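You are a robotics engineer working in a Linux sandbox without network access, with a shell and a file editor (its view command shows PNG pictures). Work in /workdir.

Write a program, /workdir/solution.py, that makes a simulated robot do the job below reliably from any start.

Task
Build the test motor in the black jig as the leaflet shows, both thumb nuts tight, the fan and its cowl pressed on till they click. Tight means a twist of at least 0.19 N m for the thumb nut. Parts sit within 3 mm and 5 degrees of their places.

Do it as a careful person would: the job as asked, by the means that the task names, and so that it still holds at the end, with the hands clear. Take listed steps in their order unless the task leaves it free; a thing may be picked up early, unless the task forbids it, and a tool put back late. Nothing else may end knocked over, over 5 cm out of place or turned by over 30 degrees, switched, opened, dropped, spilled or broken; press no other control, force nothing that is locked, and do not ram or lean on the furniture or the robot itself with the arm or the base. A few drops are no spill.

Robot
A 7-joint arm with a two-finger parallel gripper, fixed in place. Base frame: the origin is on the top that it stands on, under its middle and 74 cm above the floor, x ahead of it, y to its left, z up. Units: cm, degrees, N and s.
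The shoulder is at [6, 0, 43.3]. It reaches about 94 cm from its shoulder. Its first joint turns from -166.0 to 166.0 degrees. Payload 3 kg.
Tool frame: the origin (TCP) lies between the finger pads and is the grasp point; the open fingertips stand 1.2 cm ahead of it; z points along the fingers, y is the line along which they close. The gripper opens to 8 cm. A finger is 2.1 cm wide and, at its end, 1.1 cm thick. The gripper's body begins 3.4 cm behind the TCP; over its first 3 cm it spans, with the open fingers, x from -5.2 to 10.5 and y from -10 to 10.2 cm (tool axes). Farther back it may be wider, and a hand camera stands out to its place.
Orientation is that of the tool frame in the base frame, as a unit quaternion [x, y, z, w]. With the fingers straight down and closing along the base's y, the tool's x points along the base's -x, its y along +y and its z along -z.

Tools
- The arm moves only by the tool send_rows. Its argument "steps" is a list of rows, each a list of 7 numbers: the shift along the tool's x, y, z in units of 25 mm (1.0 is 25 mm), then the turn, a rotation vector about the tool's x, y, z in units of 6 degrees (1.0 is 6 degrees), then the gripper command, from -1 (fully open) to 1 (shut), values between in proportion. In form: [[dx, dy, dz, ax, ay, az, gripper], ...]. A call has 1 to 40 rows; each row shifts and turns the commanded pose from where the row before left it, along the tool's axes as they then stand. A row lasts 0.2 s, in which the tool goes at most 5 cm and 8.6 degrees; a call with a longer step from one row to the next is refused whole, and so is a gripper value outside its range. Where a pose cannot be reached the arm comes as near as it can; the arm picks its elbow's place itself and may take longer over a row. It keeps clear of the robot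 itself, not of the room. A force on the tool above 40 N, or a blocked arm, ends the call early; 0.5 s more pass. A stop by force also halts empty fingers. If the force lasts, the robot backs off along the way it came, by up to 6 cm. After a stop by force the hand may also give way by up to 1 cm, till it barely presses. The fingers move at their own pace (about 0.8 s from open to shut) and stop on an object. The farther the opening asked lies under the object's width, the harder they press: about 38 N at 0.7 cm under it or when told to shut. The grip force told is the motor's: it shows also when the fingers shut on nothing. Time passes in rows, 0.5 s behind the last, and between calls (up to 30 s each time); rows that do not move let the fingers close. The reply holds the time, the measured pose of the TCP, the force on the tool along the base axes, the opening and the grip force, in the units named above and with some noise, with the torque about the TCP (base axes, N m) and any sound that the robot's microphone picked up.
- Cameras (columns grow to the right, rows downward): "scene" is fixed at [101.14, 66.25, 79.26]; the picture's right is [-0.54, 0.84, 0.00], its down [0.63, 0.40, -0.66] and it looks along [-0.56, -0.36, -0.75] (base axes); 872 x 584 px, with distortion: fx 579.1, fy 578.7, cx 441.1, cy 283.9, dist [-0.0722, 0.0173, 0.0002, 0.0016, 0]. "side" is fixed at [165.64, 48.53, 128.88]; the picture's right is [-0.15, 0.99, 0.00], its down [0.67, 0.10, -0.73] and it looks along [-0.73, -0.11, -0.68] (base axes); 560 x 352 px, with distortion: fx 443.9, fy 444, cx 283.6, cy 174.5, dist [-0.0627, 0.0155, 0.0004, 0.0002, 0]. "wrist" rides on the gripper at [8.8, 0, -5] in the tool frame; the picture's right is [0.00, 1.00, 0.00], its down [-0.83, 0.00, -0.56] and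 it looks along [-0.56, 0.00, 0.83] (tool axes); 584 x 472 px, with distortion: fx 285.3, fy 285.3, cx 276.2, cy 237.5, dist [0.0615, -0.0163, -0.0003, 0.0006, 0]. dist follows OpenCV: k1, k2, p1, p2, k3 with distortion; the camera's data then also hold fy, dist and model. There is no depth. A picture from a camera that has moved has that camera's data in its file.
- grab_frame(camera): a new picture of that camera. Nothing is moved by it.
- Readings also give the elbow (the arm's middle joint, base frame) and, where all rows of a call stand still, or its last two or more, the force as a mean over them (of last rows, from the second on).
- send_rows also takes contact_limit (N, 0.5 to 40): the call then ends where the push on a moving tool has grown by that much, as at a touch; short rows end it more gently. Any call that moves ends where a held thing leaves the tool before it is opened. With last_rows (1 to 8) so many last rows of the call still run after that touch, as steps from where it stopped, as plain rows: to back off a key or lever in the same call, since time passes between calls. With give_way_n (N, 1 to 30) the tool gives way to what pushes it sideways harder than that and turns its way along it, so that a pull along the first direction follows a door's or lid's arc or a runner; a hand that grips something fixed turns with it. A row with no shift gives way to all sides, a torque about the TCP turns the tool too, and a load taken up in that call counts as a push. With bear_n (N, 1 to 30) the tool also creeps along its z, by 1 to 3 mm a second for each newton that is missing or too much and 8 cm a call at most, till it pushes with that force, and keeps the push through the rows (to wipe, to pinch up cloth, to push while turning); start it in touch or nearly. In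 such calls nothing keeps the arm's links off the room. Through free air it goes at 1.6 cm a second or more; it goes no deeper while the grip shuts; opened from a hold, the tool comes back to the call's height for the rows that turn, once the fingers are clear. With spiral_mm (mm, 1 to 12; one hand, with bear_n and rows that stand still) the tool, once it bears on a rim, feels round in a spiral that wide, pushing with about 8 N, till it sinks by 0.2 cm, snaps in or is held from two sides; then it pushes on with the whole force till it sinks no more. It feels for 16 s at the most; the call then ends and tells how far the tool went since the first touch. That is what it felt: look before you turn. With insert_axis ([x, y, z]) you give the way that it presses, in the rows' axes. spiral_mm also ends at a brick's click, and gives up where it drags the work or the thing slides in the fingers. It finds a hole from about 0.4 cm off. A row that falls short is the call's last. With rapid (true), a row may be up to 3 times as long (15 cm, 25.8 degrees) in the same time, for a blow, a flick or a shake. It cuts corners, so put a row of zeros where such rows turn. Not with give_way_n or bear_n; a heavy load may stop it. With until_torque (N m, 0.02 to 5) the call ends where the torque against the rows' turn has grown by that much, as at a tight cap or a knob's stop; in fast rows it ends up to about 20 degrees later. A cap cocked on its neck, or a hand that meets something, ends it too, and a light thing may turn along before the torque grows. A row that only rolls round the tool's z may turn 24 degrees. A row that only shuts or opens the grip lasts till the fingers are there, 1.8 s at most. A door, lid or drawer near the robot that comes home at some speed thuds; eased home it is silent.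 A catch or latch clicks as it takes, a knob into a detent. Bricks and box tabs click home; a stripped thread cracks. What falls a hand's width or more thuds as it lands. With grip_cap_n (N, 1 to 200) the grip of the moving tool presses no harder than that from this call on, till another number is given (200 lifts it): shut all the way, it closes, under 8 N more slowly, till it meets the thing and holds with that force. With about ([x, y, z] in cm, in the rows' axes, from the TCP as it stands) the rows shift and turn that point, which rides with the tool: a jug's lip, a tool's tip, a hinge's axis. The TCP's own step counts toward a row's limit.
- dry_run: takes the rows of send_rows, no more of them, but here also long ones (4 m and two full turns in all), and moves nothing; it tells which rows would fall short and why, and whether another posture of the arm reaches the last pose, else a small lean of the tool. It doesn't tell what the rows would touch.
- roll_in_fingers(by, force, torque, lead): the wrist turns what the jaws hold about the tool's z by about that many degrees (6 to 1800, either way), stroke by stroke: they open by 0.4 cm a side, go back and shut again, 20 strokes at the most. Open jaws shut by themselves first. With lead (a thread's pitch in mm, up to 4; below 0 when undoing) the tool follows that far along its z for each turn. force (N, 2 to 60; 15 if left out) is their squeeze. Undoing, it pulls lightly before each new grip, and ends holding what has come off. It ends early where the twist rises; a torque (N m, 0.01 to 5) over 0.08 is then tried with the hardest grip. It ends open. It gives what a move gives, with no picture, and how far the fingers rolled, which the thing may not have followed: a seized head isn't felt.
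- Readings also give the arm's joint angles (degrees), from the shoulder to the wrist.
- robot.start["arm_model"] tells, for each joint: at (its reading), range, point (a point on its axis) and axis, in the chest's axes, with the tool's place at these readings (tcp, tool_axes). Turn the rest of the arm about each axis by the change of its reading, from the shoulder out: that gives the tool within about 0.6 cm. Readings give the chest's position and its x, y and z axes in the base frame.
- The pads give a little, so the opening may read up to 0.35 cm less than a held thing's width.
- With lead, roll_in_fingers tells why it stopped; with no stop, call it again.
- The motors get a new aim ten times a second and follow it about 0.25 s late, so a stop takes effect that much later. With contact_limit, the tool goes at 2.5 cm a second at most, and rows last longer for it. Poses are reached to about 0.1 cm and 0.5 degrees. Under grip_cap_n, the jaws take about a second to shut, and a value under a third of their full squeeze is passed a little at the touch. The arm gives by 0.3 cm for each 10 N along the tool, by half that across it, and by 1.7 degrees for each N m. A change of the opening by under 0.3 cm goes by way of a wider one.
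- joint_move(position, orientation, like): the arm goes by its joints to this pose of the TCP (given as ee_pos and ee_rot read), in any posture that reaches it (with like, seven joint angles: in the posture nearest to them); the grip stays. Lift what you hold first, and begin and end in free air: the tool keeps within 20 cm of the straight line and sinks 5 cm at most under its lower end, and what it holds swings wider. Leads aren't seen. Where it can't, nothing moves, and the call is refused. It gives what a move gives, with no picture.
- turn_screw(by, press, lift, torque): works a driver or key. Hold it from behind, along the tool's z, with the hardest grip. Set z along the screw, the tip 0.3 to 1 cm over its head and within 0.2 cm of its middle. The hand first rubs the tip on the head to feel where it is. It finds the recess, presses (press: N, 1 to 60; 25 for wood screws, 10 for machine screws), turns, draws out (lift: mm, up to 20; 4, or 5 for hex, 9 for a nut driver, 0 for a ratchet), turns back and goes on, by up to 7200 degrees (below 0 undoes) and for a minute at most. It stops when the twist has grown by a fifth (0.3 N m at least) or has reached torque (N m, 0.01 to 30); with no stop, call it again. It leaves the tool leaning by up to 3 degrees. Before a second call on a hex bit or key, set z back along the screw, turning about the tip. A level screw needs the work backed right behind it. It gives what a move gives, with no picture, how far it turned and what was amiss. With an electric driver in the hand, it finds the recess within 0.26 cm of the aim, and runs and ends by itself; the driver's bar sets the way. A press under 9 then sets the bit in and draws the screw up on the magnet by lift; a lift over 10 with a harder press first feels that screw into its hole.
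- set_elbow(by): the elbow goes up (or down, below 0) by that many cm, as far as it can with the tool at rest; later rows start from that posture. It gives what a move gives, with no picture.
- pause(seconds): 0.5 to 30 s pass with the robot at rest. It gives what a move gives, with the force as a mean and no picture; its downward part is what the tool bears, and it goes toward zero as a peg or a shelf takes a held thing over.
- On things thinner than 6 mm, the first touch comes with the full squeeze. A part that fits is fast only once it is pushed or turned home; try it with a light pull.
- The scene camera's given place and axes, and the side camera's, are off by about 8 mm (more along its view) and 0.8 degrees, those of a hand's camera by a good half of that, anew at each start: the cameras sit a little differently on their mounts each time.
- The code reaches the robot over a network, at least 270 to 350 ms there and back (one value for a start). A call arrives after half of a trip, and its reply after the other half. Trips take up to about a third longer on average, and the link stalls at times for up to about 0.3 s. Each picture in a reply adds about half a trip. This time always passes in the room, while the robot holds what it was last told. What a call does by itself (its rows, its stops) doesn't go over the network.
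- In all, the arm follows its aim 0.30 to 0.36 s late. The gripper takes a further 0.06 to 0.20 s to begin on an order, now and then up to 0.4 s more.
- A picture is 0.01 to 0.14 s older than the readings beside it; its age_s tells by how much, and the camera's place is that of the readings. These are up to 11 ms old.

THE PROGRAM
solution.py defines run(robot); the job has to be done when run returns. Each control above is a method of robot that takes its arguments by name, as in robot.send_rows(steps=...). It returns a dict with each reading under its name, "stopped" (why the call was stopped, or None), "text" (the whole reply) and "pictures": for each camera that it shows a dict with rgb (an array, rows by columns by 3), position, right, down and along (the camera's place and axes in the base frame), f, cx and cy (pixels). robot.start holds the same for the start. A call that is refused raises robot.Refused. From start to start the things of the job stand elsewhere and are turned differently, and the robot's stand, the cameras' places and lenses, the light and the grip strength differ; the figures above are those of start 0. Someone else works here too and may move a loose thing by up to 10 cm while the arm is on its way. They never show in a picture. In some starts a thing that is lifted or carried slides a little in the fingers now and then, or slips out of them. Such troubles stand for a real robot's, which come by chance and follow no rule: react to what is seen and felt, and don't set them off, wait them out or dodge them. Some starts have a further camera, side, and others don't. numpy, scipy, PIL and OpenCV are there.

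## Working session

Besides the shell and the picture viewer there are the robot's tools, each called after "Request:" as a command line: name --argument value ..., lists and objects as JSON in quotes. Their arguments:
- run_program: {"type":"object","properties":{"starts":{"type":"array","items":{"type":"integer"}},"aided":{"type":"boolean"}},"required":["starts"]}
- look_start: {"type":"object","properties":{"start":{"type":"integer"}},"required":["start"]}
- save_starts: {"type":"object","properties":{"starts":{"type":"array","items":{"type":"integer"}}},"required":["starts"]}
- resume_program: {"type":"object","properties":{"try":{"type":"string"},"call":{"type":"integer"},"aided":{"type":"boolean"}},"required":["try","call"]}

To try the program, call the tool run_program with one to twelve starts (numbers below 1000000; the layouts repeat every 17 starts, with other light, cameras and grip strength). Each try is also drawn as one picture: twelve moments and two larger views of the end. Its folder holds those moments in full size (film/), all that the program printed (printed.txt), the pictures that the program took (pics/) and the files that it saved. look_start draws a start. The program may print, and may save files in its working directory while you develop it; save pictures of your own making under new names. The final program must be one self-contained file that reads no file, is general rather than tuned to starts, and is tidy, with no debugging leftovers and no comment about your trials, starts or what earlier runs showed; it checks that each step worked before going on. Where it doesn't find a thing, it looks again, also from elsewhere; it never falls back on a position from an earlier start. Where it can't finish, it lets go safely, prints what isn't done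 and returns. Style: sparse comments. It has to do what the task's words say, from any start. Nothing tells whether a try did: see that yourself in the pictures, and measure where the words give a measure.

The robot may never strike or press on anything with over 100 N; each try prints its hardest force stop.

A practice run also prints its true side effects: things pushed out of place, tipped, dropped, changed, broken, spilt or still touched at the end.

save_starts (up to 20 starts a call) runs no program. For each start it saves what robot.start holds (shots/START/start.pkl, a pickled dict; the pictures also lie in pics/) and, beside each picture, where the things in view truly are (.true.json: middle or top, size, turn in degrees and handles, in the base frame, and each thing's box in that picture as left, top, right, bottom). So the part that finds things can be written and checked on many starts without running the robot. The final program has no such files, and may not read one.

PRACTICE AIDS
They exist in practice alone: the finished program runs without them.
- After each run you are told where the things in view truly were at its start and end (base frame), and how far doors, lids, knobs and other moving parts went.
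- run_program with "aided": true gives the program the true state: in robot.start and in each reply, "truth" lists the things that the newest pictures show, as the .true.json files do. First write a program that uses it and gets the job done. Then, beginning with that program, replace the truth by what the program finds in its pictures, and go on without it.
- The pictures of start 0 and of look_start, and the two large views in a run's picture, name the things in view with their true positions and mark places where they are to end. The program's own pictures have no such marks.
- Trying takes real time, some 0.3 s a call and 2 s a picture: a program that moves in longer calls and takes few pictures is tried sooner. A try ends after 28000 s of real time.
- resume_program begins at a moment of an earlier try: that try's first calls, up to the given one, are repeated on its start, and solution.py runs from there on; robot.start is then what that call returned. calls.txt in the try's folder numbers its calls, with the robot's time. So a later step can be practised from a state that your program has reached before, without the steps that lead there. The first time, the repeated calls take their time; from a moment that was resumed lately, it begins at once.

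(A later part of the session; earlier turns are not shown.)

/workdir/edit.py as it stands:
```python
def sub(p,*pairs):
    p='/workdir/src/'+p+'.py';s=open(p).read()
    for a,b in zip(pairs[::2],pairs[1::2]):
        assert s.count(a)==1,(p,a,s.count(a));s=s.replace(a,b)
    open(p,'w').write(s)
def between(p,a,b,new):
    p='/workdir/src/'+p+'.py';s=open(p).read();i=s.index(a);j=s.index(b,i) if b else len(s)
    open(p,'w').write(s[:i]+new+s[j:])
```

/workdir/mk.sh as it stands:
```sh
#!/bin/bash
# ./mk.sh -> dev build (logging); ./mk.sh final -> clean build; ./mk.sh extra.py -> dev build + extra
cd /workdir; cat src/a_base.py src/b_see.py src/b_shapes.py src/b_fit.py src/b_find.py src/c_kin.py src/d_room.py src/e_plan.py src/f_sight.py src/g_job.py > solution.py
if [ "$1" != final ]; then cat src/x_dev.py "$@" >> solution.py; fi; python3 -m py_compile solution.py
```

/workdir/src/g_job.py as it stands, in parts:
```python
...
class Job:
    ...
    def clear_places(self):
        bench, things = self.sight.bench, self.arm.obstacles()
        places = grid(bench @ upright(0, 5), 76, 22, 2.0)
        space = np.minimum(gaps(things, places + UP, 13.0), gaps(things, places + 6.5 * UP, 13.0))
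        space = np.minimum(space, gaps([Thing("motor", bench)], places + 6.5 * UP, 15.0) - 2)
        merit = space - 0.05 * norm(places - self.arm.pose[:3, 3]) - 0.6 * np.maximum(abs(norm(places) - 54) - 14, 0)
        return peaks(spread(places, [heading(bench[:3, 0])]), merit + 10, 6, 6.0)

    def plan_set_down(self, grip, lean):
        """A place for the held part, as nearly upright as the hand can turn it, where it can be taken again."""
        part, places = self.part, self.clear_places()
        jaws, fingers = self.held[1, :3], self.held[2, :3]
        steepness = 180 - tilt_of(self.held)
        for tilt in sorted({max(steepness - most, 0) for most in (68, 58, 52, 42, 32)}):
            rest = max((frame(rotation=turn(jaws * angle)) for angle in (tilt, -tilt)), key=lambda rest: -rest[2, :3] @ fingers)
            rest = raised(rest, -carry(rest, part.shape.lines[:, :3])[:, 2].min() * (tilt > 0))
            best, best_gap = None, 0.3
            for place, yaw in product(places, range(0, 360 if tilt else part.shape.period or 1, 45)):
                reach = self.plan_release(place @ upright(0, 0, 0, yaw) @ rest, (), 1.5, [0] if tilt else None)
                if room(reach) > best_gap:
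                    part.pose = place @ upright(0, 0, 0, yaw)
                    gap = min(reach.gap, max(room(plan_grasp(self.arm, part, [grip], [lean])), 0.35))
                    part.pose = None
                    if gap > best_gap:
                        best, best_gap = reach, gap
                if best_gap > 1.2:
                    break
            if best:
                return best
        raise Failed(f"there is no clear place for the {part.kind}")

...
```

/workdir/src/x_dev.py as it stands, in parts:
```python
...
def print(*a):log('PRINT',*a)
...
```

```bash
cd /workdir && python3 - <<'EOF'
from edit import *
sub('g_job','merit + 10, 6, 6.0)','merit + 30, 20, 6.0)','''                if best_gap > 1.2:
                    break''','''                if best_gap > 1.2 - 0.02 * index:
                    break''','''            for place, yaw in product(places, range(0, 360 if tilt else part.shape.period or 1, 45)):''','''            for index, (place, yaw) in enumerate(product(places, range(0, 360 if tilt else part.shape.period or 1, 45))):''')
sub('g_job','1.2 - 0.02 * index','max(1.2 - 0.03 * index, 0.6)')
EOF
./mk.sh; (python3 t26.py 8 0 5 2>&1 | cut -c1-700) & (python3 t26.py 11 12 14 7 2>&1 | cut -c1-700); wait
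```

```text
11 pick cowl 15 1.6 | down [ 35. -35.] 1.8 legs 2 | pick rear shield 15 0.8 | down [ 47. -32.] 1.5 legs 2 | pick rear shield 52 0.7 | RAKE fan -52 12.4 [20.  8.]->[11. 27.] legs 2 | down [ 47. -32.] 0.7 legs 2 55s
12 pick rear shield 0 1.0 | down [26. 32.] 2.4 legs 1 | pick rear shield 52 2.2 | RAKE fan -52 12.7 [ 7. 28.]->[20. 16.] legs 1 | down [24. 32.] 2.2 legs 2 30s
14 pick rear shield 52 2.0 | RAKE fan -52 13.0 [10. 27.]->[20. 16.] legs 1 | down [20. 32.] 2.2 legs 2 26s
7  5s
8 pick rear shield 0 0.7 | down [66. 12.] 1.3 legs 2 | pick rear shield 0 2.4 | down [54. 12.] 1.4 legs 1 | pick rear shield 52 2.2 | RAKE nut -52 12.1 [16. 20.]->[20.  5.] legs 2 | down [56. 12.] 2.2 legs 2 24s
0 pick rear shield 15 2.2 | down [30. 13.] 2.2 legs 2 | pick rear shield 52 2.2 | RAKE bearing -52 12.1 [21. -4.]->[20. 12.] legs 1 | down [31. 14.] 2.2 legs 3 | pick bearing 15 1.0 | down [47. 47.] 1.6 legs 2 37s
5 pick nut 0 1.8 | down [47. 49.] 2.7 legs 3 | pick nut 42 0.6 | down [23. 25.] 1.3 legs 1 | pick rear shield 0 1.0 | down [42. 45.] 1.4 legs 2 | pick rear shield 52 2.2 | RAKE fan -52 11.0 [ 2. 24.]->[20. 15.] legs 2 | down [34.  6.] 2.2 legs 3 270s
```

Request:
run_program --starts '[1,2,4,6,9,15]' --aided true

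```text
start 1: the program ran to its end; ended at 1399 s after 513 calls; force stops 0; side effects: none; picture: runs/021_start1/film.png
truly, at the start (base frame, cm): front end shield middle [44.8, 24.9, 4.7], turned 11.0 degrees; ball bearing middle [77.1, 9.7, 0.6], turned 117.0 degrees; wound stator middle [83.5, 28.5, 2.5], turned -19.0 degrees; motor rotor middle [33.3, 7.4, 5.7], turned -26.0 degrees; ball bearing middle [66.2, 28.1, 0.6], turned 92.0 degrees; housing ring middle [86.1, 12.8, 3.1], turned 167.0 degrees; rear end shield middle [62.3, 5.6, 0.8], turned 12.0 degrees; thumb nut middle [23.0, 6.8, 1.5], turned 12.0 degrees; thumb nut middle [34.4, 13.5, 1.5], turned 173.0 degrees; cooling fan middle [17.0, 0.6, 1.0], turned -121.0 degrees; fan cowl middle [29.5, 26.4, 1.5], turned -95.0 degrees; leaflet middle [67.3, -16.5, 13.3], turned 170.0 degrees
truly, at the end (base frame, cm): front end shield middle [50.0, 16.0, 7.7], turned 0.0 degrees; ball bearing middle [49.9, 16.0, 9.8], turned 119.0 degrees; wound stator middle [49.9, 16.0, 6.5], turned -129.0 degrees; motor rotor middle [50.0, 16.1, 7.3], turned -46.0 degrees; ball bearing middle [50.0, 16.0, 4.4], turned 94.0 degrees; housing ring middle [49.9, 16.0, 7.1], turned 118.0 degrees; rear end shield middle [49.9, 16.0, 10.7], turned 0.0 degrees; thumb nut middle [45.4, 16.0, 12.7], turned -17.0 degrees; thumb nut middle [54.6, 16.0, 12.7], turned 142.0 degrees; cooling fan middle [50.0, 16.1, 12.6], turned -55.0 degrees; fan cowl middle [49.9, 16.0, 12.7], turned -115.0 degrees; leaflet middle [67.3, -16.5, 13.3], turned 170.0 degrees

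start 2: the program ran to its end; ended at 3119 s after 1226 calls; force stops 0; side effects: none; picture: runs/021_start2/film.png
truly, at the start (base frame, cm): front end shield middle [76.4, -19.5, 4.7], turned -11.0 degrees; ball bearing middle [57.4, -17.3, 0.6], turned 138.0 degrees; wound stator middle [61.6, 5.9, 2.5], turned -162.0 degrees; motor rotor middle [42.6, -13.5, 5.7], turned 51.0 degrees; ball bearing middle [34.4, 2.1, 0.6], turned -163.0 degrees; housing ring middle [84.2, -5.4, 3.1], turned -174.0 degrees; rear end shield middle [13.5, -22.8, 0.8], turned -169.0 degrees; thumb nut middle [56.0, -11.2, 1.5], turned -93.0 degrees; thumb nut middle [29.2, 1.1, 1.5], turned 122.0 degrees; cooling fan middle [23.5, 7.2, 1.0], turned 152.0 degrees; fan cowl middle [32.3, -6.8, 1.5], turned 11.0 degrees
truly, at the end (base frame, cm): front end shield middle [50.0, -4.0, 7.7], turned -1.0 degrees; ball bearing middle [50.0, -4.0, 4.4], turned -122.0 degrees; wound stator middle [50.0, -4.0, 6.5], turned -152.0 degrees; motor rotor middle [50.0, -4.0, 7.3], turned 71.0 degrees; ball bearing middle [50.0, -4.0, 9.8], turned 177.0 degrees; housing ring middle [50.0, -4.0, 7.1], turned 177.0 degrees; rear end shield middle [49.9, -4.0, 10.7], turned 180.0 degrees; thumb nut middle [45.4, -4.0, 12.7], turned 134.0 degrees; thumb nut middle [54.6, -4.0, 12.7], turned 91.0 degrees; cooling fan middle [23.3, 7.5, 1.0], turned 150.0 degrees; fan cowl middle [32.3, -6.8, 1.5], turned 11.0 degrees

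start 4: the program ran to its end; ended at 2016 s after 657 calls; force stops 0; side effects: none; picture: runs/021_start4/film.png
truly, at the start (base frame, cm): front end shield middle [49.8, 16.0, 4.7], turned -25.0 degrees; ball bearing middle [27.2, 33.1, 0.6], turned 134.0 degrees; wound stator middle [36.5, 43.6, 2.5], turned -175.0 degrees; motor rotor middle [21.0, -15.9, 5.7], turned -41.0 degrees; ball bearing middle [44.8, 32.5, 0.6], turned 153.0 degrees; housing ring middle [47.4, 47.0, 3.1], turned 57.0 degrees; rear end shield middle [30.5, -7.3, 0.8], turned -158.0 degrees; thumb nut middle [32.9, 13.3, 1.5], turned -3.0 degrees; thumb nut middle [39.8, 20.5, 1.5], turned 173.0 degrees; cooling fan middle [17.4, 9.2, 1.0], turned 137.0 degrees; fan cowl middle [39.2, 10.1, 1.5], turned -52.0 degrees; magnifying glass middle [38.2, -18.4, 0.9], turned -150.0 degrees; leaflet middle [65.7, 4.8, 13.3], turned -138.0 degrees
truly, at the end (base frame, cm): front end shield middle [31.2, 25.5, 7.7], turned 45.0 degrees; ball bearing middle [31.2, 25.4, 9.8], turned -155.0 degrees; wound stator middle [31.2, 25.5, 6.5], turned -178.0 degrees; motor rotor middle [31.2, 25.5, 7.3], turned 155.0 degrees; ball bearing middle [31.1, 25.5, 4.4], turned 140.0 degrees; housing ring middle [31.2, 25.4, 7.1], turned 69.0 degrees; rear end shield middle [31.2, 25.5, 10.7], turned -136.0 degrees; thumb nut middle [27.9, 22.3, 12.7], turned -95.0 degrees; thumb nut middle [39.8, 20.5, 1.5], turned 173.0 degrees; cooling fan middle [17.4, 9.2, 1.0], turned 137.0 degrees; fan cowl middle [39.2, 10.1, 1.5], turned -52.0 degrees

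start 6: the program ran to its end; ended at 1137 s after 401 calls; force stops 0; side effects: none; picture: runs/021_start6/film.png
truly, at the start (base frame, cm): front end shield middle [42.8, 14.8, 4.7], turned -133.0 degrees; ball bearing middle [37.7, -14.1, 0.6], turned -66.0 degrees; wound stator middle [27.5, -3.7, 2.5], turned 9.0 degrees; motor rotor middle [74.3, 8.9, 5.7], turned -15.0 degrees; ball bearing middle [49.1, -7.9, 0.6], turned 14.0 degrees; housing ring middle [31.3, 6.9, 3.1], turned -176.0 degrees; rear end shield middle [70.6, 19.4, 0.8], turned 132.0 degrees; thumb nut middle [63.5, -5.6, 1.5], turned -151.0 degrees; thumb nut middle [59.5, 3.0, 1.5], turned 23.0 degrees; cooling fan middle [72.2, -11.0, 1.0], turned -105.0 degrees; fan cowl middle [86.0, 7.9, 1.5], turned -28.0 degrees; leaflet middle [29.1, 36.9, 13.3], turned -8.0 degrees; magnifying glass middle [71.0, 35.0, 0.9], turned -15.0 degrees
truly, at the end (base frame, cm): front end shield middle [45.0, -1.0, 7.7], turned 179.0 degrees; ball bearing middle [44.9, -1.0, 4.4], turned -104.0 degrees; wound stator middle [45.0, -1.1, 6.5], turned 49.0 degrees; motor rotor middle [44.9, -1.1, 7.3], turned -34.0 degrees; ball bearing middle [44.9, -1.0, 9.8], turned -94.0 degrees; housing ring middle [45.0, -1.1, 7.1], turned 154.0 degrees; rear end shield middle [44.9, -1.0, 10.7], turned 179.0 degrees; thumb nut middle [49.6, -1.0, 12.7], turned -176.0 degrees; thumb nut middle [40.4, -1.0, 12.7], turned 2.0 degrees; cooling fan middle [44.9, -1.1, 12.6], turned -104.0 degrees; fan cowl middle [44.9, -1.0, 12.7], turned -108.0 degrees; leaflet middle [29.1, 36.9, 13.3], turned -8.0 degrees

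start 9: the program ran to its end; ended at 1145 s after 422 calls; force stops 0; side effects: none; picture: runs/021_start9/film.png
truly, at the start (base frame, cm): front end shield middle [78.9, -10.2, 4.7], turned 92.0 degrees; ball bearing middle [88.4, 1.5, 0.6], turned 45.0 degrees; wound stator middle [64.7, -8.9, 2.5], turned 151.0 degrees; motor rotor middle [66.3, -18.1, 5.7], turned -164.0 degrees; ball bearing middle [37.7, -6.7, 0.6], turned -99.0 degrees; housing ring middle [89.5, -12.9, 3.1], turned -18.0 degrees; rear end shield middle [53.5, -16.6, 0.8], turned -11.0 degrees; thumb nut middle [20.7, -17.9, 1.5], turned 159.0 degrees; thumb nut middle [56.7, 3.9, 1.5], turned 120.0 degrees; cooling fan middle [41.6, -14.2, 1.0], turned 179.0 degrees; fan cowl middle [44.5, 5.8, 1.5], turned 4.0 degrees
truly, at the end (base frame, cm): front end shield middle [49.9, -4.0, 7.7], turned 0.0 degrees; ball bearing middle [49.9, -4.0, 4.4], turned -45.0 degrees; wound stator middle [49.9, -3.9, 6.5], turned -159.0 degrees; motor rotor middle [49.9, -4.0, 7.3], turned -165.0 degrees; ball bearing middle [49.9, -4.0, 9.8], turned -128.0 degrees; housing ring middle [49.9, -3.9, 7.1], turned -137.0 degrees; rear end shield middle [49.9, -4.0, 10.7], turned 0.0 degrees; thumb nut middle [45.3, -3.9, 12.7], turned 175.0 degrees; thumb nut middle [54.5, -4.0, 12.7], turned -151.0 degrees; cooling fan middle [49.9, -4.0, 12.6], turned -141.0 degrees; fan cowl middle [49.9, -4.0, 12.7], turned 44.0 degrees

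start 15: the program ran to its end; ended at 1140 s after 434 calls; force stops 0; side effects: none; picture: runs/021_start15/film.png
truly, at the start (base frame, cm): front end shield middle [30.2, 46.6, 4.7], turned 86.0 degrees; ball bearing middle [34.7, 11.0, 0.6], turned 113.0 degrees; wound stator middle [21.1, 39.4, 2.5], turned 100.0 degrees; motor rotor middle [23.1, 29.4, 5.7], turned 141.0 degrees; ball bearing middle [24.4, 23.2, 0.6], turned -169.0 degrees; housing ring middle [39.0, 17.1, 3.1], turned 39.0 degrees; rear end shield middle [65.7, 48.6, 0.8], turned -69.0 degrees; thumb nut middle [39.2, 40.5, 1.5], turned 4.0 degrees; thumb nut middle [55.6, 59.5, 1.5], turned -130.0 degrees; cooling fan middle [49.0, 58.1, 1.0], turned -125.0 degrees; fan cowl middle [39.8, 62.6, 1.5], turned 107.0 degrees
truly, at the end (base frame, cm): front end shield middle [39.6, 31.1, 7.7], turned 44.0 degrees; ball bearing middle [39.6, 31.1, 4.4], turned -31.0 degrees; wound stator middle [39.6, 31.0, 6.5], turned 85.0 degrees; motor rotor middle [39.6, 31.0, 7.3], turned 127.0 degrees; ball bearing middle [39.6, 31.1, 9.8], turned 173.0 degrees; housing ring middle [39.6, 31.1, 7.1], turned 36.0 degrees; rear end shield middle [39.6, 31.1, 10.7], turned -135.0 degrees; thumb nut middle [36.3, 27.9, 12.7], turned 11.0 degrees; thumb nut middle [42.8, 34.3, 12.7], turned -142.0 degrees; cooling fan middle [39.6, 31.0, 12.6], turned -140.0 degrees; fan cowl middle [39.6, 31.1, 12.7], turned 89.0 degrees; leaflet middle [2.0, 49.7, 13.3], turned 46.0 degrees
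```

```bash
cd /workdir; sed -n '/\[mount\].*rear shield/,$p' runs/021_start6/log.txt | cut -c1-250 | grep -v "recognise\|^ *\[pick\|^ *\[fetch" | head -70
```

```text
[mount] #248 rear shield 600s real
 in_hand v66 sup 0.55 change(tool) [-0.03  0.06 -0.03] [ 0.1 -0.4  0. ] w 5.64 true-est [-0.05 -0.03  0.05] foot [14.1, 15.7] tilt 0 yaw -180.0
 #255 507s send_rows 4 [44.85 -0.95 11.37] F [0.9 0.  0.6] w 5.64 stopped in row 16: 
 insert True height -0.10 off [-0.05  0.14]
 [inspect] #257 rear shield rear shield 620s real
  v67 fit sup 0.64 [-0.   -0.02 -0.1 ] tilt 0.3 true-est [-0.02 -0.05  0.1 ] foot [9.9, 11.5] tilt 0 yaw -180.0
 pick True w 2.39 lean 0
[mount] #274 nut 643s real
 in_hand v72 sup 0.70 change(tool) [ 0.05  0.05 -0.  ] [-0.  1. -0.] w 2.39 true-est [ 0.09 -0.02 -0.11] foot [13.9, 17.0] tilt 1 yaw -151.0
 #281 549s send_rows 4 [49.49 -1.07 15.16] F [-0.6  0.4  0.7] w 2.39 stopped in row 5: 
 #282 550s send_rows 4 [49.5  -1.1  15.11] F [ 0.5  0.  -0.2] w 2.39 stopped in row 2: 
 #283 568s send_rows 8 4 [49.99 -0.82 14.47] F [-6.1 -3.  10.2] w 2.38  the tool went since the first touch: [0.46, 0.34, -0.08]
 insert True height 0.57 off [0.48 0.25]
 [tighten] #283  721s real
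  #284 635s roll_in_fingers 1800 1 0.27 15 [49.7  -1.04 14.19] F [-0.8  0.4  0.7] T [0.0, 0.01, -0.01] w 3.79  fingers rolled: 1030.0 strokes: 7
  #285 700s roll_in_fingers 1800 1 0.27 15 [49.6  -1.08 14.01] F [-0.7 -0.2  0.4] T [-0.01, 0.01, -0.01] w 3.79  fingers rolled: 900.0 strokes: 6
  #286 764s roll_in_fingers 1800 1 0.27 15 [49.68 -0.97 13.81] F [-0.3  0.4 -0.6] T [-0.01, -0.01, -0.03] w 3.78 the twist at the wrist rose to the torque asked for fingers rolled: 680.0 strokes: 6
  #288 767s send_rows 0.23 [49.68 -0.97 13.8 ] F [-0.6 -0.5  0.3] T [0.02, -0.13, -0.06] w 2.39 stopped in row 3: the torque grew by the amount asked
 [inspect] #290 nut nut 1105s real
  v73 fit sup 0.62 [ 0.08 -0.09 -0.07] tilt 1.0 true-est [-0.01  0.09  0.09] foot [11.2, 14.2] tilt 0 yaw -176.0
 pick True w 2.44 lean 0
[mount] #307 nut 1129s real
 folded [ -1.   2.  -1. 166.   0.  12.   8.]
 in_hand v78 sup 0.64 change(tool) [0.05 0.06 0.03] [-0.1  0.8  0. ] w 2.44 true-est [ 0.1  -0.12 -0.03] foot [15.3, 18.3] tilt 0 yaw 23.0
 folded [ -1.   2.  -1. 166.  -1.  11.   9.]
 folded [ -1.   8.  -1. 165.  -1.   6.   9.]
 #314 808s send_rows 4 [40.42 -1.11 15.18] F [-0.3  0.5 -0.2] w 2.44 stopped in row 5: 
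 #315 809s send_rows 4 [40.33 -1.03 15.07] F [0.7 0.7 0. ] w 2.44 stopped in row 3: 
 #316 826s send_rows 8 4 [39.87 -0.71 14.42] F [ 4.4 -4.   8. ] w 2.4  the tool went since the first touch: [-0.49, 0.47, -0.66]
 insert True height 0.49 off [-0.46  0.38]
 [tighten] #316  1193s real
  #317 894s roll_in_fingers 1800 1 0.27 15 [40.23 -1.03 14.07] F [-0.8  0.2 -1.1] T [-0.01, 0.01, 0.03] w 3.78  fingers rolled: 1030.0 strokes: 7
  #318 959s roll_in_fingers 1800 1 0.27 15 [40.43 -0.86 13.89] F [-0.4  0.  -0.2] T [-0.01, -0.01, 0.01] w 3.78  fingers rolled: 910.0 strokes: 6
  #319 997s roll_in_fingers 1800 1 0.27 15 [40.37 -0.87 13.83] F [-0.6  0.   0.1] T [0.03, -0.01, 0.02] w 3.8 the twist at the wrist rose to the torque asked for fingers rolled: 273.0 strokes: 4
  #321 1002s send_rows 0.23 [40.47 -0.97 13.78] F [ 0.3 -0.7  1.5] T [-0.03, 0.09, -0.06] w 2.38 stopped in row 7: the torque grew by the amount asked
 [inspect] #323 nut nut 1512s real
  folded [ 32.   5. -30. 165.  12.  11.  63.]
  v79 fit sup 0.55 [ 0.07  0.11 -0.01] tilt 0.2 true-est [ 0.01 -0.08  0.03] foot [11.2, 14.2] tilt 0 yaw 2.0
 pick True w 1.49 lean 0
[mount] #340 fan 1536s real
 in_hand v84 sup 0.59 change(tool) [0.04 0.07 0.05] [-0.1  0.4 -0. ] w 1.49 true-est [-0.01 -0.14 -0.02] foot [15.3, 17.3] tilt 0 yaw -104.0
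 KEYS ['stopped', 'text', 'clock', 'ee_pos', 'ee_rot', 'contact_force', 'torque', 'grip_width', 'gripper_force', 'joint angles', 'elbow', "joints allow a turn about the tool's z of", 'chest position', 'chest axes', 'heard', 'stopped in row 10', 'trut
 #347 1044s send_rows 4 [44.91 -1.11 13.84] F [ 2.4  0.8 -0.1] w 1.49 stopped in row 10:  heard: snap
 #348 1047s send_rows 22 [45.07 -1.1  13.85] F [ 1.  -0.1  0.7] w 1.49 stopped in row 7: 
 insert True height -0.05 off [ 0.14 -0.  ]
 [inspect] #350 fan fan 1560s real
  v85 fit sup 0.63 [0.01 0.03 0.02] tilt 1.3 true-est [-0.02 -0.08 -0.02] foot [11.6, 13.6] tilt 0 yaw -104.0
 [bring_out] #357 cowl  0 1568s real
  pick True w 5.53 lean 15
  [set_down] #367  0 1585s real
   in_hand v90 sup 0.72 change(tool) [0.04 0.07 0.08] [ 0.1 -0.2  0. ] w 5.53 true-est [0.19 0.02 0.02] foot [4.1, 7.1] tilt 0 yaw -28.0
   in_hand v91 sup 0.68 change(tool) [-0.01 -0.   -0.  ] [ 0.  -0.2 -0. ] w 5.53 true-est [ 0.09 -0.1   0.  ] foot [2.0, 5.0] tilt 0 yaw -98.0
   #372 1090s send_rows 3 [69.31  1.04  2.42] F [-0.1  0.6  0.5] w 5.53 stopped in row 17: 
 pick True w 5.61 lean 0
[mount] #384 cowl 1611s real
 in_hand v94 sup 0.79 change(tool) [-0.05  0.07 -0.05] [-0.  -0.5  0. ] w 5.61 true-est [ 0.02 -0.02 -0.02] foot [15.4, 18.4] tilt 0 yaw -108.0
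 #391 1122s send_rows 4 [44.87 -1.05 13.4 ] F [1.2 1.1 0.1] w 5.61 stopped in row 6:  heard: snap
 #392 1124s send_rows 22 [44.87 -1.05 13.4 ] F [0.5 1.  0. ] w 5.61 stopped in row 7: 
 insert True height -0.05 off [0.   0.03]
 [inspect] #394 cowl cowl 1635s real
  v95 fit sup 0.74 [ 0.02  0.   -0.03] tilt 0.2 true-est [-0.04  0.02  0.03] foot [11.2, 14.2] tilt 0 yaw -108.0
END 401 calls 1644s real
```

```bash
cd /workdir && sed -n '/\[mount\].* nut/,$p' runs/021_start4/log.txt | cut -c1-230 | grep -v "recognise\|^ *\[pick\|^ *\[fetch" | head -48
```

```text
[mount] #448 nut 1481s real
 folded [ 49.   2.  -4. 171.  -0.   7. -10.]
 in_hand v105 sup 0.62 change(tool) [ 0.06  0.03 -0.02] [-0.   1.5 -0. ] w 2.39 true-est [-0.02 -0.06 -0.03] foot [14.0, 17.0] tilt 0 yaw -68.0
 folded [ 48.   2.  -2. 171.   4.   5. -13.]
 folded [ 48.   6.  -2. 171.   4.   2. -13.]
 #455 968s send_rows 4 [27.95 22.25 14.4 ] F [ 0.7  1.7 -2.3] w 2.39 stopped in row 6: 
 insert True height 0.52 off [-0.01  0.12]
 [tighten] #455  1496s real
  #456 1037s roll_in_fingers 1800 1 0.27 15 [27.9  22.06 14.17] F [-0.4  0.  -0.3] T [0.01, -0.02, 0.02] w 3.92  fingers rolled: 1060.0 strokes: 7
  #457 1103s roll_in_fingers 1800 1 0.27 15 [27.85 22.21 14.09] F [0.3 0.  0.5] T [0.02, 0.01, -0.01] w 3.8  fingers rolled: 890.0 strokes: 6
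  #458 1177s roll_in_fingers 1800 1 0.27 15 [27.77 22.16 13.88] F [1.1 0.4 0.8] T [0.0, -0.02, -0.01] w 3.81  fingers rolled: 900.0 strokes: 6
  #459 1239s roll_in_fingers 1800 1 0.27 15 [27.81 22.13 14.02] F [-0.9 -0.4  0.4] T [-0.02, 0.01, 0.01] w 3.84  fingers rolled: 720.0 strokes: 5
  #460 1301s roll_in_fingers 1800 1 0.27 15 [27.82 22.2  13.8 ] F [-0.6 -0.3  0.3] T [0.01, -0.03, 0.01] w 3.84  fingers rolled: 720.0 strokes: 5
  #461 1363s roll_in_fingers 1800 1 0.27 15 [27.72 22.25 13.8 ] F [0.5 0.  0.2] T [-0.01, 0.02, -0.02] w 3.83  fingers rolled: 720.0 strokes: 5
  #462 1425s roll_in_fingers 1800 1 0.27 15 [27.7  22.2  13.81] F [-0.1  0.3 -0.7] T [0.0, 0.04, -0.05] w 3.83  fingers rolled: 720.0 strokes: 5
  #463 1498s roll_in_fingers 1800 1 0.27 15 [27.82 22.2  13.85] F [-0.8  0.5 -0.6] T [0.02, -0.02, 0.02] w 3.83  fingers rolled: 900.0 strokes: 6
  #464 1570s roll_in_fingers 1800 1 0.27 15 [27.88 22.3  14.  ] F [0.5 0.1 0.1] T [-0.03, 0.02, -0.02] w 3.86  fingers rolled: 900.0 strokes: 6
  #465 1644s roll_in_fingers 1800 1 0.27 15 [27.78 22.21 13.77] F [-0.4  0.5  0.1] T [0.0, 0.01, -0.01] w 3.82  fingers rolled: 900.0 strokes: 6
  !! tighten Failed the nut does not get tight
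 !! mount Failed the nut does not get tight
PRINT Trying again: the nut does not get tight.
[set_down] #465  0 2543s real
 in_hand v106 sup 0.50 change(tool) [-0.19 -0.01 -0.09] [ 0.1 -3.  -0. ] w 3.82 true-est [0.02 0.1  0.03] foot [11.2, 14.2] tilt 0 yaw -95.0
 in_hand v107 sup 0.02 change(tool) [0.59 0.   0.18] [-0.   3.1  0. ] w 3.82 true-est [-12.06  -9.45  -1.82] foot [0.0, 3.0] tilt 0 yaw 173.0
  [find_again] #475 nut
   search v110 merit 0.00 None
   search v110 merit 0.00 [38.5  20.73  0.78] yaw 38.4 tilt 78.0
   search v110 merit 0.00 None
   folded [ 50. -19.   2. 165.   2.  45.   5.]
   folded [  11.   -8.   -5.  165.  -10.   35. -194.]
   folded [  51.  -11.   -1.  165.   -1.   26. -175.]
   search v120 merit 0.02 [48.33 -0.23  0.  ] yaw 0.0 tilt 0.0
   search v120 merit 0.04 [38.51 21.73  0.78] yaw -61.6 tilt 78.0
   search v120 merit 0.00 None
   search v123 merit 0.02 [54.79  5.42  0.  ] yaw 0.0 tilt 0.0
   search v123 merit 0.04 [38.51 21.73  0.78] yaw -61.6 tilt 78.0
   search v123 merit 0.00 None
   !! find_again Failed the nut was not found
  !! pick Failed the nut was not found
 !! fetch Failed the nut was not found
PRINT Trying again: the nut was not found.
[find_again] #505 nut
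 search v125 merit 0.08 [28.01 21.9  12.4 ] yaw 0.0 tilt 0.0
 search v125 merit 0.03 [27.68 21.21 13.48] yaw 56.8 tilt 78.0
 search v125 merit 0.03 [27.85 22.26 15.67] yaw 180.0 tilt 180.0
 folded [ 50. -18.   2. 165.   2.  45.   5.]
 folded [  16.   -8.  -10.  165.  -11.   35. -194.]
 folded [  51.  -11.   -1.  165.   -0.   27. -175.]
```

```bash
cd /workdir && sed -n '/\[mount\].* nut/,$p' runs/021_start2/log.txt | cut -c1-200 | grep -v "recognise\|^ *\[pick\|^ *\[fetch\|folded\|search" | head -44; for s in 1 9 15; do grep "roll_in\|send_rows 0.23\|send_rows 8" runs/021_start$s/log.txt | sed 's/roll_in_fingers 1800 1 0.27 15//; s/the twist at the wrist rose to the torque asked for/TWIST/' | cut -c1-170; done
```

```text
[mount] #364 nut 829s real
 in_hand v116 sup 0.58 change(tool) [ 0.02  0.04 -0.04] [0.  0.8 0. ] w 2.43 true-est [-0.07 -0.06 -0.05] foot [14.0, 17.0] tilt 0 yaw 157.0
 #371 739s send_rows 4 [45.28 -4.23 15.09] F [-0.2 -0.2  0.2] w 2.43 stopped in row 4: 
 #372 741s send_rows 4 [45.29 -4.22 15.09] F [0.4 0.4 0.3] w 2.43 stopped in row 3: 
 #373 759s send_rows 8 4 [45.49 -3.8  14.  ] F [-2.2 -3.6  9.6] w 2.36  the tool went since the first touch: [0.12, 0.16, -0.37]
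 insert True height 0.14 off [0.13 0.34]
 [tighten] #373  889s real
  #374 825s roll_in_fingers 1800 1 0.27 15 [45.41 -3.96 13.95] F [-0.1 -0.2  0. ] T [-0.02, -0.01, 0.0] w 3.78  fingers rolled: 1060.0 strokes: 7
  #375 890s roll_in_fingers 1800 1 0.27 15 [45.3  -4.03 13.84] F [0.2 0.8 0. ] T [-0.03, -0.02, -0.04] w 3.78  fingers rolled: 900.0 strokes: 6
  #376 927s roll_in_fingers 1800 1 0.27 15 [45.38 -3.93 13.66] F [-0.2  0.2 -0.4] T [-0.02, -0.02, 0.01] w 3.78 the twist at the wrist rose to the torque asked for fingers rolled: 240.0 strokes: 4
  #378 930s send_rows 0.23 [45.38 -3.92 13.66] F [-0.8  0.2 -0.5] T [0.06, 0.0, -0.04] w 2.37 stopped in row 4: the torque grew by the amount asked
 [inspect] #380 nut nut 1204s real
  v117 fit sup 0.47 [ 0.07  0.12 -0.09] tilt 2.1 true-est [-0.01 -0.08  0.11] foot [11.2, 14.2] tilt 0 yaw 134.0
 [bring_out] #387 nut  0 1216s real
  pick True w 2.4 lean 15
  [set_down] #397  0 1230s real
   in_hand v122 sup 0.65 change(tool) [ 0.04  0.07 -0.01] [-0.2  1.1 -0. ] w 2.4 true-est [-0.05 -0.04 -0.06] foot [3.6, 6.6] tilt 0 yaw 123.0
   in_hand v123 sup 0.64 change(tool) [0.01 0.01 0.  ] [-0.   0.2 -0. ] w 2.4 true-est [ 0.02 -0.02  0.02] foot [1.9, 5.0] tilt 1 yaw 93.0
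   #404 979s send_rows 3 [ 65.96 -16.03   2.76] F [ 0.1 -0.4  0.6] w 2.4 stopped in row 16: 
 pick True w 2.44 lean 0
[mount] #416 nut 1273s real
 in_hand v126 sup 0.66 change(tool) [ 0.01  0.05 -0.05] [-0.   0.7 -0. ] w 2.44 true-est [-0.09 -0.   -0.  ] foot [15.4, 18.4] tilt 0 yaw 113.0
 #422 1007s send_rows 4 [54.58 -4.   14.47] F [0.2 0.1 1.2] w 2.44 stopped in row 7: 
 insert True height 0.62 off [0.04 0.08]
 [tighten] #422  1285s real
  #423 1073s roll_in_fingers 1800 1 0.27 15 [54.65 -4.02 14.11] F [ 0.3 -0.9  0.1] T [0.0, -0.01, -0.01] w 3.85  fingers rolled: 1040.0 strokes: 7
  #424 1138s roll_in_fingers 1800 1 0.27 15 [54.49 -4.05 13.86] F [ 0.4  0.4 -0.7] T [0.03, 0.0, -0.04] w 3.9  fingers rolled: 900.0 strokes: 6
  #425 1206s roll_in_fingers 1800 1 0.27 15 [54.51 -4.   13.78] F [0.2 0.1 0.6] T [0.02, 0.06, 0.03] w 3.76  fingers rolled: 900.0 strokes: 6
  #426 1274s roll_in_fingers 1800 1 0.27 15 [54.65 -4.1  13.55] F [-0.7  0.   0.5] T [-0.02, 0.03, 0.02] w 3.9 the twist at the wrist rose to the torque asked for fingers rolled: 640.0 strokes: 6
  #428 1277s send_rows 0.23 [54.65 -4.1  13.55] F [-1.2  0.   1.5] T [-0.04, 0.03, -0.07] w 2.36 stopped in row 4: the torque grew by the amount asked
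 [inspect] #430 nut nut 1694s real
  v127 fit sup 0.44 [ 0.1   0.   -0.02] tilt 1.5 true-est [-0.07  0.    0.04] foot [11.2, 14.2] tilt 0 yaw 91.0
 [bring_out] #437 fan  0 1703s real
   #444 1306s send_rows 5 [23.59  7.11  2.35] F [ 0.6 -0.5  0.8] w 3.12 stopped in row 6: 
   [find_again] #446 fan
   find_again [23.53  7.31  0.  ] yaw 0.0 tilt 0.0 true-est [-0.03 -0.11  0.  ] foot [0.0, 2.0] tilt 0 yaw 152.0
  pick False w 3.12 lean 40
 [bring_out] #451 fan  0 1727s real
   #458 1338s send_rows 5 [23.59  7.12  2.38] F [-0.5  0.7  0.5] w 3.12 stopped in row 6: 
   [find_again] #460 fan
   find_again [23.46  7.31  0.  ] yaw 0.0 tilt 0.0 true-est [ 0.03 -0.11  0.  ] foot [0.0, 2.0] tilt 0 yaw 152.0
  pick False w 3.12 lean 40
 [bring_out] #465 fan  0 1753s real
   #472 1370s send_rows 5 [23.47  7.19  2.33] F [0.3 0.4 1.1] w 3.12 stopped in row 6: 
 #262 490s send_rows 8 4 [49.83 16.19 11.54] F [1.3 0.1 1.2] w 5.64 stopped in row 3: it sank and bears again, or is held from two sides the tool went since the first tou
  #290 600s  [54.63 15.95 14.  ] F [ 0.4 -0.4 -0.5] T [0.06, 0.01, -0.02] w 3.92  fingers rolled: 1030.0 strokes: 7
  #291 668s  [54.62 15.98 13.57] F [-0.2  0.5  0. ] T [0.01, -0.02, 0.0] w 3.78  fingers rolled: 900.0 strokes: 6
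  #292 734s  [54.58 15.96 13.4 ] F [0.  0.  0.2] T [-0.01, -0.01, 0.0] w 3.76 TWIST fingers rolled: 645.0 strokes: 6
  #294 738s send_rows 0.23 [54.55 15.95 13.33] F [-0.9  0.1  0.9] T [-0.03, 0.08, -0.06] w 2.37 stopped in row 6: the torque grew by the amount asked
  #341 884s  [45.34 16.02 14.22] F [-0.5  0.1 -0.6] T [0.01, 0.0, -0.01] w 3.79  fingers rolled: 1030.0 strokes: 7
  #342 952s  [45.39 15.95 13.89] F [ 0.3 -0.3 -0.1] T [-0.02, 0.01, 0.01] w 3.79  fingers rolled: 900.0 strokes: 6
  #343 992s  [45.36 15.98 13.93] F [-0.3  0.1  0. ] T [-0.02, -0.01, 0.06] w 3.75 TWIST fingers rolled: 259.0 strokes: 4
  #345 996s send_rows 0.23 [45.41 15.98 13.96] F [ 1.   0.2 -0.9] T [-0.03, 0.0, -0.05] w 2.37 stopped in row 4: the torque grew by the amount asked
   #357 1021s send_rows 8 [18.23  0.52  5.38] F [ 0.3 -0.1 -0.2] w 3.13  out of reach, approached as far as the arm can: row 8 (row 8: the arm would meet the robot's body
   #369 1066s send_rows 8 [18.14  0.64  5.46] F [-0.5 -0.5 -0.4] w 3.13  out of reach, approached as far as the arm can: row 8 (row 8: the arm would meet the robot's body
   #383 1129s send_rows 8 [18.14  0.72  5.38] F [-0.7 -0.2  0.9] w 3.13  out of reach, approached as far as the arm can: row 8 (row 8: the arm would meet the robot's body
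   #394 1178s send_rows 8 [18.29  1.    5.34] F [ 0.  -0.2  0.3] w 3.13  out of reach, approached as far as the arm can: row 8 (row 8: the arm would meet the robot's body
   #409 1241s send_rows 8 [18.21  0.6   5.27] F [-0.4  0.3  0.5] w 3.07  out of reach, approached as far as the arm can: row 8 (row 8: the arm would meet the robot's body
   #420 1287s send_rows 8 [18.05  0.44  5.18] F [-0.7  0.6  0.9] w 3.07  out of reach, approached as far as the arm can: row 8 (row 8: the arm would meet the robot's body
 #274 511s send_rows 8 4 [50.09 -4.07 11.4 ] F [0.6 0.7 0.2] w 5.65 stopped in row 3: it sank and bears again, or is held from two sides the tool went since the first tou
  #301 620s  [54.4  -4.06 14.14] F [-0.3 -0.7  0.4] T [0.0, -0.01, 0.01] w 3.84  fingers rolled: 1040.0 strokes: 7
  #302 684s  [54.58 -4.06 13.9 ] F [0.1 0.1 0.5] T [0.01, -0.01, -0.01] w 3.81  fingers rolled: 900.0 strokes: 6
  #303 749s  [54.64 -4.06 13.83] F [-0.1 -0.7  0.2] T [-0.02, 0.01, 0.01] w 3.79 TWIST fingers rolled: 646.0 strokes: 6
  #305 754s send_rows 0.23 [54.65 -4.07 13.83] F [-0.1 -0.7  0.3] T [-0.01, 0.06, 0.02] w 2.39 stopped in row 6: the torque grew by the amount asked
  #351 892s  [45.36 -3.99 14.09] F [ 0.   0.4 -0.9] T [-0.01, 0.03, 0.0] w 3.85  fingers rolled: 1040.0 strokes: 7
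  #352 958s  [45.27 -3.9  13.88] F [-0.2 -0.7 -1.2] T [0.02, 0.0, 0.01] w 3.87  fingers rolled: 900.0 strokes: 6
  #353 1034s  [45.41 -4.17 13.86] F [0.8 0.4 0.2] T [0.0, -0.02, 0.01] w 3.81 TWIST fingers rolled: 646.0 strokes: 8
  #355 1036s send_rows 0.23 [45.4  -4.17 13.85] F [0.  0.3 0.7] T [0.03, -0.01, 0.02] w 2.42 stopped in row 4: the torque grew by the amount asked
 #384 1083s send_rows 8 4 [49.98 -3.94 13.91] F [-0.9 -1.   2.3] w 1.48 stopped in row 3: it sank and bears again, or is held from two sides the tool went since the first
  #315 646s  [42.86 34.22 14.12] F [-0.1  0.2  1.4] T [0.0, 0.01, 0.01] w 3.81  fingers rolled: 1030.0 strokes: 7
  #316 713s  [42.87 34.35 13.96] F [-0.2  0.2  0.1] T [0.01, 0.02, -0.02] w 3.78  fingers rolled: 900.0 strokes: 6
  #317 764s  [42.92 34.37 13.85] F [ 0.4 -0.3 -0.6] T [-0.01, 0.02, -0.01] w 3.78 TWIST fingers rolled: 362.0 strokes: 5
  #319 767s send_rows 0.23 [42.92 34.37 13.85] F [-0.4 -0.3  0.1] T [0.0, -0.02, -0.06] w 2.39 stopped in row 4: the torque grew by the amount asked
  #366 916s  [36.28 27.76 14.34] F [1.1 0.3 0.1] T [0.01, -0.02, 0.01] w 3.81  fingers rolled: 1040.0 strokes: 7
  #367 984s  [36.39 27.89 14.1 ] F [ 0.7 -0.6 -0.7] T [0.0, 0.0, -0.01] w 3.81  fingers rolled: 900.0 strokes: 6
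  #368 1037s  [36.41 27.92 14.09] F [0.4 0.2 0.3] T [-0.02, 0.02, -0.02] w 3.82 TWIST fingers rolled: 439.0 strokes: 5
  #370 1040s send_rows 0.23 [36.41 27.92 14.09] F [-0.5  0.2  0.6] T [-0.07, -0.01, -0.03] w 2.37 stopped in row 3: the torque grew by the amount asked
```

```bash
cd /workdir && sed -n '/\[bring_out\].* fan/,/\[mount\]/p' runs/021_start1/log.txt | cut -c1-330 | grep -v "search\|recogn" | awk 'NR<9 || NR>52' | head -40; grep -c "refused" runs/021_start*/log.txt; grep -h "refused joint" runs/021_start{2,4,6,9,15}/log.txt | cut -c1-220 | sed 's/it found no way there; nothing moved//' | head
```

```text
 [bring_out] #354 fan  0 1440s real
  [pick] #354 fan [16.96  0.54  0.  ] yaw 0.0 tilt 0.0 leans 9
   !! refused joint_move it found no way there; nothing moved [ 14.   1.  12. 145. -15.  46. -33.] [  0.  36.   1. 161.   1.  36.   0.] [17.25424587147862, 0.5429397782793096, 5.25]
   !! refused joint_move it found no way there; nothing moved [  2.  35.   0. 151.   2.  46.   0.] [  0.  36.   1. 161.   1.  36.   0.] [17.25424587147862, 0.5429397782793096, 5.25]
   #357 1021s send_rows 8 [18.23  0.52  5.38] F [ 0.3 -0.1 -0.2] w 3.13  out of reach, approached as far as the arm can: row 8 (row 8: the arm would meet the robot's body; short by 0.9 cm and 0.0 degrees)
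   [find_again] #358 fan
    !! refused joint_move it found no way there; nothing moved [ -16.   69.  101.  139.  -58.  105. -158.] [ -31.   74.   80.  166.  -82.   93. -150.] [13.053993363831834, 19.919313976650287, 16.271896165311272]
    !! refused joint_move it found no way there; nothing moved [ -21.   73.   81.  154.  -78.   93. -151.] [ -31.   74.   80.  166.  -82.   93. -150.] [13.053993363831834, 19.919313976650287, 16.271896165311272]
   !! refused joint_move it found no way there; nothing moved [  1.  35.   1. 151.   1.  46.   0.] [  0.  36.   1. 160.   1.  36.   0.] [17.346545080324248, 0.5454023503090798, 5.25]
   #420 1287s send_rows 8 [18.05  0.44  5.18] F [-0.7  0.6  0.9] w 3.07  out of reach, approached as far as the arm can: row 8 (row 8: the arm would meet the robot's body; short by 0.9 cm and 0.0 degrees)
  pick True w 1.44 lean 52
  [set_down] #424  0 1704s real
   in_hand v105 sup 0.79 change(tool) [ 0.15 -0.06  0.19] [0.1 0.  0. ] w 1.44 true-est [0.89 0.01 0.1 ] foot [3.5, 5.5] tilt 0 yaw -135.0
   in_hand v106 sup 0.79 change(tool) [-0. -0. -0.] [-0.   0.1 -0. ] w 1.44 true-est [-0.03  0.06 -0.  ] foot [2.0, 4.0] tilt 0 yaw -76.0
   #431 1311s send_rows 3 [68.31  6.53  2.18] F [-0.3 -0.8  1. ] w 1.44 stopped in row 16: 
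 [pick] #433 fan [68.03  6.04  0.  ] yaw 60.1 tilt 0.0 leans 1
 pick True w 1.45 lean 0
[mount] #443 fan 1741s real
runs/021_start1/log.txt:24
runs/021_start15/log.txt:0
runs/021_start2/log.txt:0
runs/021_start4/log.txt:2
runs/021_start6/log.txt:0
runs/021_start9/log.txt:0
   !! refused joint_move  [ 47.  20. -77. 172.  62.  32. -23.] [ 39. -17.   7. 163.   3.  34.   4.] [31.11566403515648, 25.489363891802583, 28.0]
   !! refused joint_move  [ 47.  20. -77. 172.  62.  32. -23.] [ 57. -17. -13. 163.  -7.  34.  11.] [31.11566403515648, 25.489363891802583, 28.0]
```

```bash
cd /workdir && for s in 1 2 4 6 9 15; do echo "== $s"; sed '/\[tighten\]/q' runs/021_start$s/log.txt | grep "insert\|PRINT\|\[find_again\|Slipped" | sed 's/ off .*//; s/insert //; s/height//; s/  */ /g' | tr '\n' ';' | cut -c1-700; echo; done; python3 - <<'EOF'
import pickle
m=pickle.load(open('/workdir/armstart.pkl','rb'))['arm_model'];print(m['range'],m['at'])
EOF
```

```text
== 1
 True 0.00; True 0.41; [find_again] #96 stator; [find_again] #117 stator; True 0.20; [find_again] #147 nut; True -0.03; True 0.02; True -0.02; True 0.08; True 0.57;

== 2
[find_again] #63 stator;PRINT Trying again: the stator was not found.;[find_again] #93 stator; True 0.09; True 0.29; True -0.01; True -0.05; True 0.05; True -0.07; True -0.00; [find_again] #333 nut; [find_again] #348 nut; True 0.14;

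== 4
 True -0.13; True 0.26; True -0.05; False 0.45; True -0.01; True 0.06; True -0.00; False 1.15;PRINT Trying again: the rear shield slid in the fingers.; False 0.79;PRINT Trying again: the rear shield slid in the fingers.; False 0.65;PRINT Trying again: the rear shield slid in the fingers.; False 0.90;PRINT Trying again: the rear shield slid in the fingers.; False 1.14;PRINT Trying again: the rear shield slid in the fingers.; [find_again] #390 rear shield; !! pick Slipped the part slipped out of the fingers; !! fetch Slipped the part slipped out of the fingers;PRINT Trying again: the part slipped out of the fingers.;[find_again] #406 rear shield; True 0.05; True 0.52;

== 6
 True 0.06; True 0.25; True -0.15; True -0.20; True -0.00; True -0.06; True -0.10; True 0.57;

== 9
 [find_again] #39 bearing; True -0.01; True 0.22; True -0.00; True -0.07; True -0.03; [find_again] #207 housing; True 0.15; True -0.08; True 0.69;

== 15
 True -0.02; True 0.26; True -0.05; True 0.09; True -0.06; !! pick Slipped the part slipped out of the fingers; !! fetch Slipped the part slipped out of the fingers;PRINT Trying again: the part slipped out of the fingers.;[find_again] #182 housing; True -0.08; True 0.03; [find_again] #245 nut; !! mount Slipped the part slipped out of the fingers;PRINT Trying again: the part slipped out of the fingers.;[find_again] #262 nut; True 0.68;

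[[-164.0, 164.0], [-99.0, 99.0], [-164.0, 164.0], [6.0, 174.0], [-164.0, 164.0], [-33.0, 179.0], [-209.0, 119.0]] [25.01, -13.39, -44.5, 148.95, -14.18, 41.56, -7.98]
```

```bash
cd /workdir && sed -n '/\[mount\].*rear shield/,/\[mount\].* nut/p' runs/021_start4/log.txt | cut -c1-215 | grep -v "search\|folded\|\[fetch\|\[pick\|!! " | head -42; grep -n "Slipped\|find_again \[" runs/021_start15/log.txt | cut -c1-200;  grep -n "Slipped\|find_again \[" runs/021_start4/log.txt | cut -c1-200 | head -5
```

```text
[mount] #239 rear shield 649s real
 in_hand v63 sup 0.29 change(tool) [-0.15  0.03  0.31] [-0.  -1.6  0. ] w 5.55 true-est [-0.07 -0.12  0.1 ] foot [13.7, 15.4] tilt 0 yaw -127.0
 #246 515s send_rows 4 [31.09 25.36 13.87] F [-0.7 -0.6  0.7] w 5.55 stopped in row 8: 
 #247 516s send_rows 4 [31.09 25.36 13.87] F [-0.1 -0.1 -0.3] w 5.55 stopped in row 3: 
 #248 534s send_rows 8 4 [31.12 25.31 13.96] F [-0.5  0.9  6.3] w 5.48  the tool went since the first touch: [0.12, -0.09, -0.03]
 #249 535s send_rows 4 [31.07 25.27 13.97] F [0.5 0.3 0.9] w 5.48 stopped in row 3: 
 #250 550s send_rows 8 4 [31.5  24.98 12.97] F [ 0.6 -0.6  1. ] w 5.55 stopped in row 3: it sank and bears again, or is held from two sides the tool went since the first touch: [0.31, -0.31, -1.0]
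 insert False height 1.15 off [ 0.35 -0.35]
 in_hand v64 sup 0.31 change(tool) [-0.28  0.01 -0.01] [-0.1 -9.4  0. ] w 5.55 true-est [-0.2  -0.23 -0.01] foot [12.8, 16.8] tilt 11 yaw -124.0
PRINT Trying again: the rear shield slid in the fingers.
[set_down] #253  0 804s real
 in_hand v65 sup 0.29 change(tool) [-0.  0.  0.] [-0.  -0.1 -0. ] w 5.55 true-est [-0.2  -0.24 -0.01] foot [12.8, 16.8] tilt 11 yaw -124.0
 in_hand v66 sup 0.29 change(tool) [-0.06 -0.    0.07] [ 0.1 -3.5 -0. ] w 5.55 true-est [-0.13 -0.23  0.18] foot [1.8, 3.9] tilt 2 yaw -124.0
 #259 565s send_rows 3 [52.42 29.8   1.85] F [-0.5  0.5  0.6] w 5.55 stopped in row 17: 
  recognise v67 rear shield merit 0.13 moved [-0.07 -0.18] true-est [-0.06  0.05  0.  ] foot [0.0, 1.6] tilt 0 yaw -125.0
  recognise v68 rear shield merit 0.14 moved [0.   0.12] true-est [-0.06 -0.07  0.  ] foot [0.0, 1.6] tilt 0 yaw -125.0
 pick True w 5.51 lean 0
[mount] #271 rear shield 837s real
 in_hand v69 sup 0.31 change(tool) [-0.03  0.02 -0.03] [ 0.1 -0.4 -0. ] w 5.51 true-est [-0.1  -0.15  0.05] foot [14.0, 15.7] tilt 0 yaw -124.0
 #278 594s send_rows 4 [31.15 25.4  13.61] F [-0.3  0.3 -1.1] w 5.51 stopped in row 7: 
 #279 595s send_rows 4 [31.18 25.42 13.61] F [1.5 0.  0.2] w 5.51 stopped in row 2: 
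 #280 605s send_rows 8 4 [31.47 25.11 12.95] F [-0.3 -0.1 -0.7] w 5.51 stopped in row 3: it sank and bears again, or is held from two sides the tool went since the first touch: [0.3, -0.29, -0.58]
 #281 606s send_rows 4 [31.5  25.14 12.91] F [ 0.6 -1.2  0.2] w 5.51 stopped in row 2: 
 #282 614s send_rows 8 4 [31.69 24.93 12.26] F [-0.8 -0.3  1. ] w 5.51 stopped in row 3: it sank and bears again, or is held from two sides the tool went since the first touch: [0.12, -0.23, -0.67]
 insert False height 0.79 off [ 0.48 -0.45]
 in_hand v70 sup 0.28 change(tool) [-0.22 -0.01  0.06] [-0.  -9.8 -0. ] w 5.51 true-est [-0.16 -0.17  0.15] foot [12.6, 17.2] tilt 15 yaw -124.0
PRINT Trying again: the rear shield slid in the fingers.
[set_down] #285  0 925s real
 in_hand v71 sup 0.32 change(tool) [-0.15  0.03 -0.04] [-0.  -4.9  0. ] w 5.51 true-est [-0.2  -0.24  0.13] foot [12.6, 17.2] tilt 15 yaw -124.0
 in_hand v72 sup 0.28 change(tool) [-0.02 -0.01  0.02] [-0.1 -1.2 -0. ] w 5.51 true-est [-0.13 -0.22  0.22] foot [2.2, 3.8] tilt 0 yaw -124.0
 #292 631s send_rows 3 [52.37 29.61  1.36] F [-0.6 -0.8  1.1] w 5.51 stopped in row 17: 
  recognise v73 rear shield merit 0.15 moved [-0.1  -0.16] true-est [-0.13 -0.08  0.  ] foot [0.0, 1.6] tilt 0 yaw -124.0
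  recognise v74 rear shield merit 0.14 moved [-0.11 -0.05] true-est [-0.02 -0.02  0.  ] foot [0.0, 1.6] tilt 0 yaw -124.0
 pick True w 5.53 lean 0
[mount] #304 rear shield 962s real
 in_hand v75 sup 0.31 change(tool) [-0.08  0.03 -0.06] [-0.1 -1.7  0. ] w 5.53 true-est [-0.02 -0.07 -0.08] foot [14.0, 15.7] tilt 0 yaw -125.0
 #311 660s send_rows 4 [31.19 25.45 13.64] F [ 1.2 -0.8  0.8] w 5.53 stopped in row 8: 
 #312 661s send_rows 4 [31.24 25.45 13.65] F [-0.2 -0.8  0.7] w 5.53 stopped in row 3: 
 #313 672s send_rows 8 4 [31.52 25.01 12.59] F [-1.7  0.5  1. ] w 5.53 stopped in row 3: it sank and bears again, or is held from two sides the tool went since the first touch: [0.28, -0.34, -1.08]
 #314 673s send_rows 4 [31.53 25.02 12.59] F [-0.4 -0.5 -0.2] w 5.53 stopped in row 2: 
 #315 688s send_rows 8 4 [31.85 25.01 12.09] F [ 0.1 -2.2  1.4] w 5.53 stopped in row 3: it sank and bears again, or is held from two sides the tool went since the first touch: [0.34, 0.0, -0.44]
 insert False height 0.65 off [ 0.66 -0.36]
72:  !! pick Slipped the part slipped out of the fingers
73: !! fetch Slipped the part slipped out of the fingers
78:find_again [38.01 17.4   0.  ] yaw 0.0 tilt 0.0 true-est [-0.01 -0.    0.  ] foot [0.0, 6.2] tilt 0 yaw 41.0
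110:  find_again [56.1  52.71  0.  ] yaw 0.0 tilt 0.0 true-est [-0.   -0.01  0.01] foot [0.0, 3.0] tilt 0 yaw -130.0
118: !! mount Slipped the part slipped out of the fingers
127:find_again [58.84 49.12  0.78] yaw -125.4 tilt 78.0 true-est [ 0.   -0.03  0.01] foot [-0.7, 2.9] tilt 78 yaw -73.0
206: find_again [52.22 29.55  0.  ] yaw 56.1 tilt 0.0 true-est [-0.02 -0.05 -0.15] foot [0.0, 1.6] tilt 0 yaw -124.0
212:  !! pick Slipped the part slipped out of the fingers
213: !! fetch Slipped the part slipped out of the fingers
218:find_again [52.11 29.68  0.  ] yaw 55.5 tilt 0.0 true-est [-0.01  0.02 -0.15] foot [0.0, 1.6] tilt 0 yaw -125.0
```

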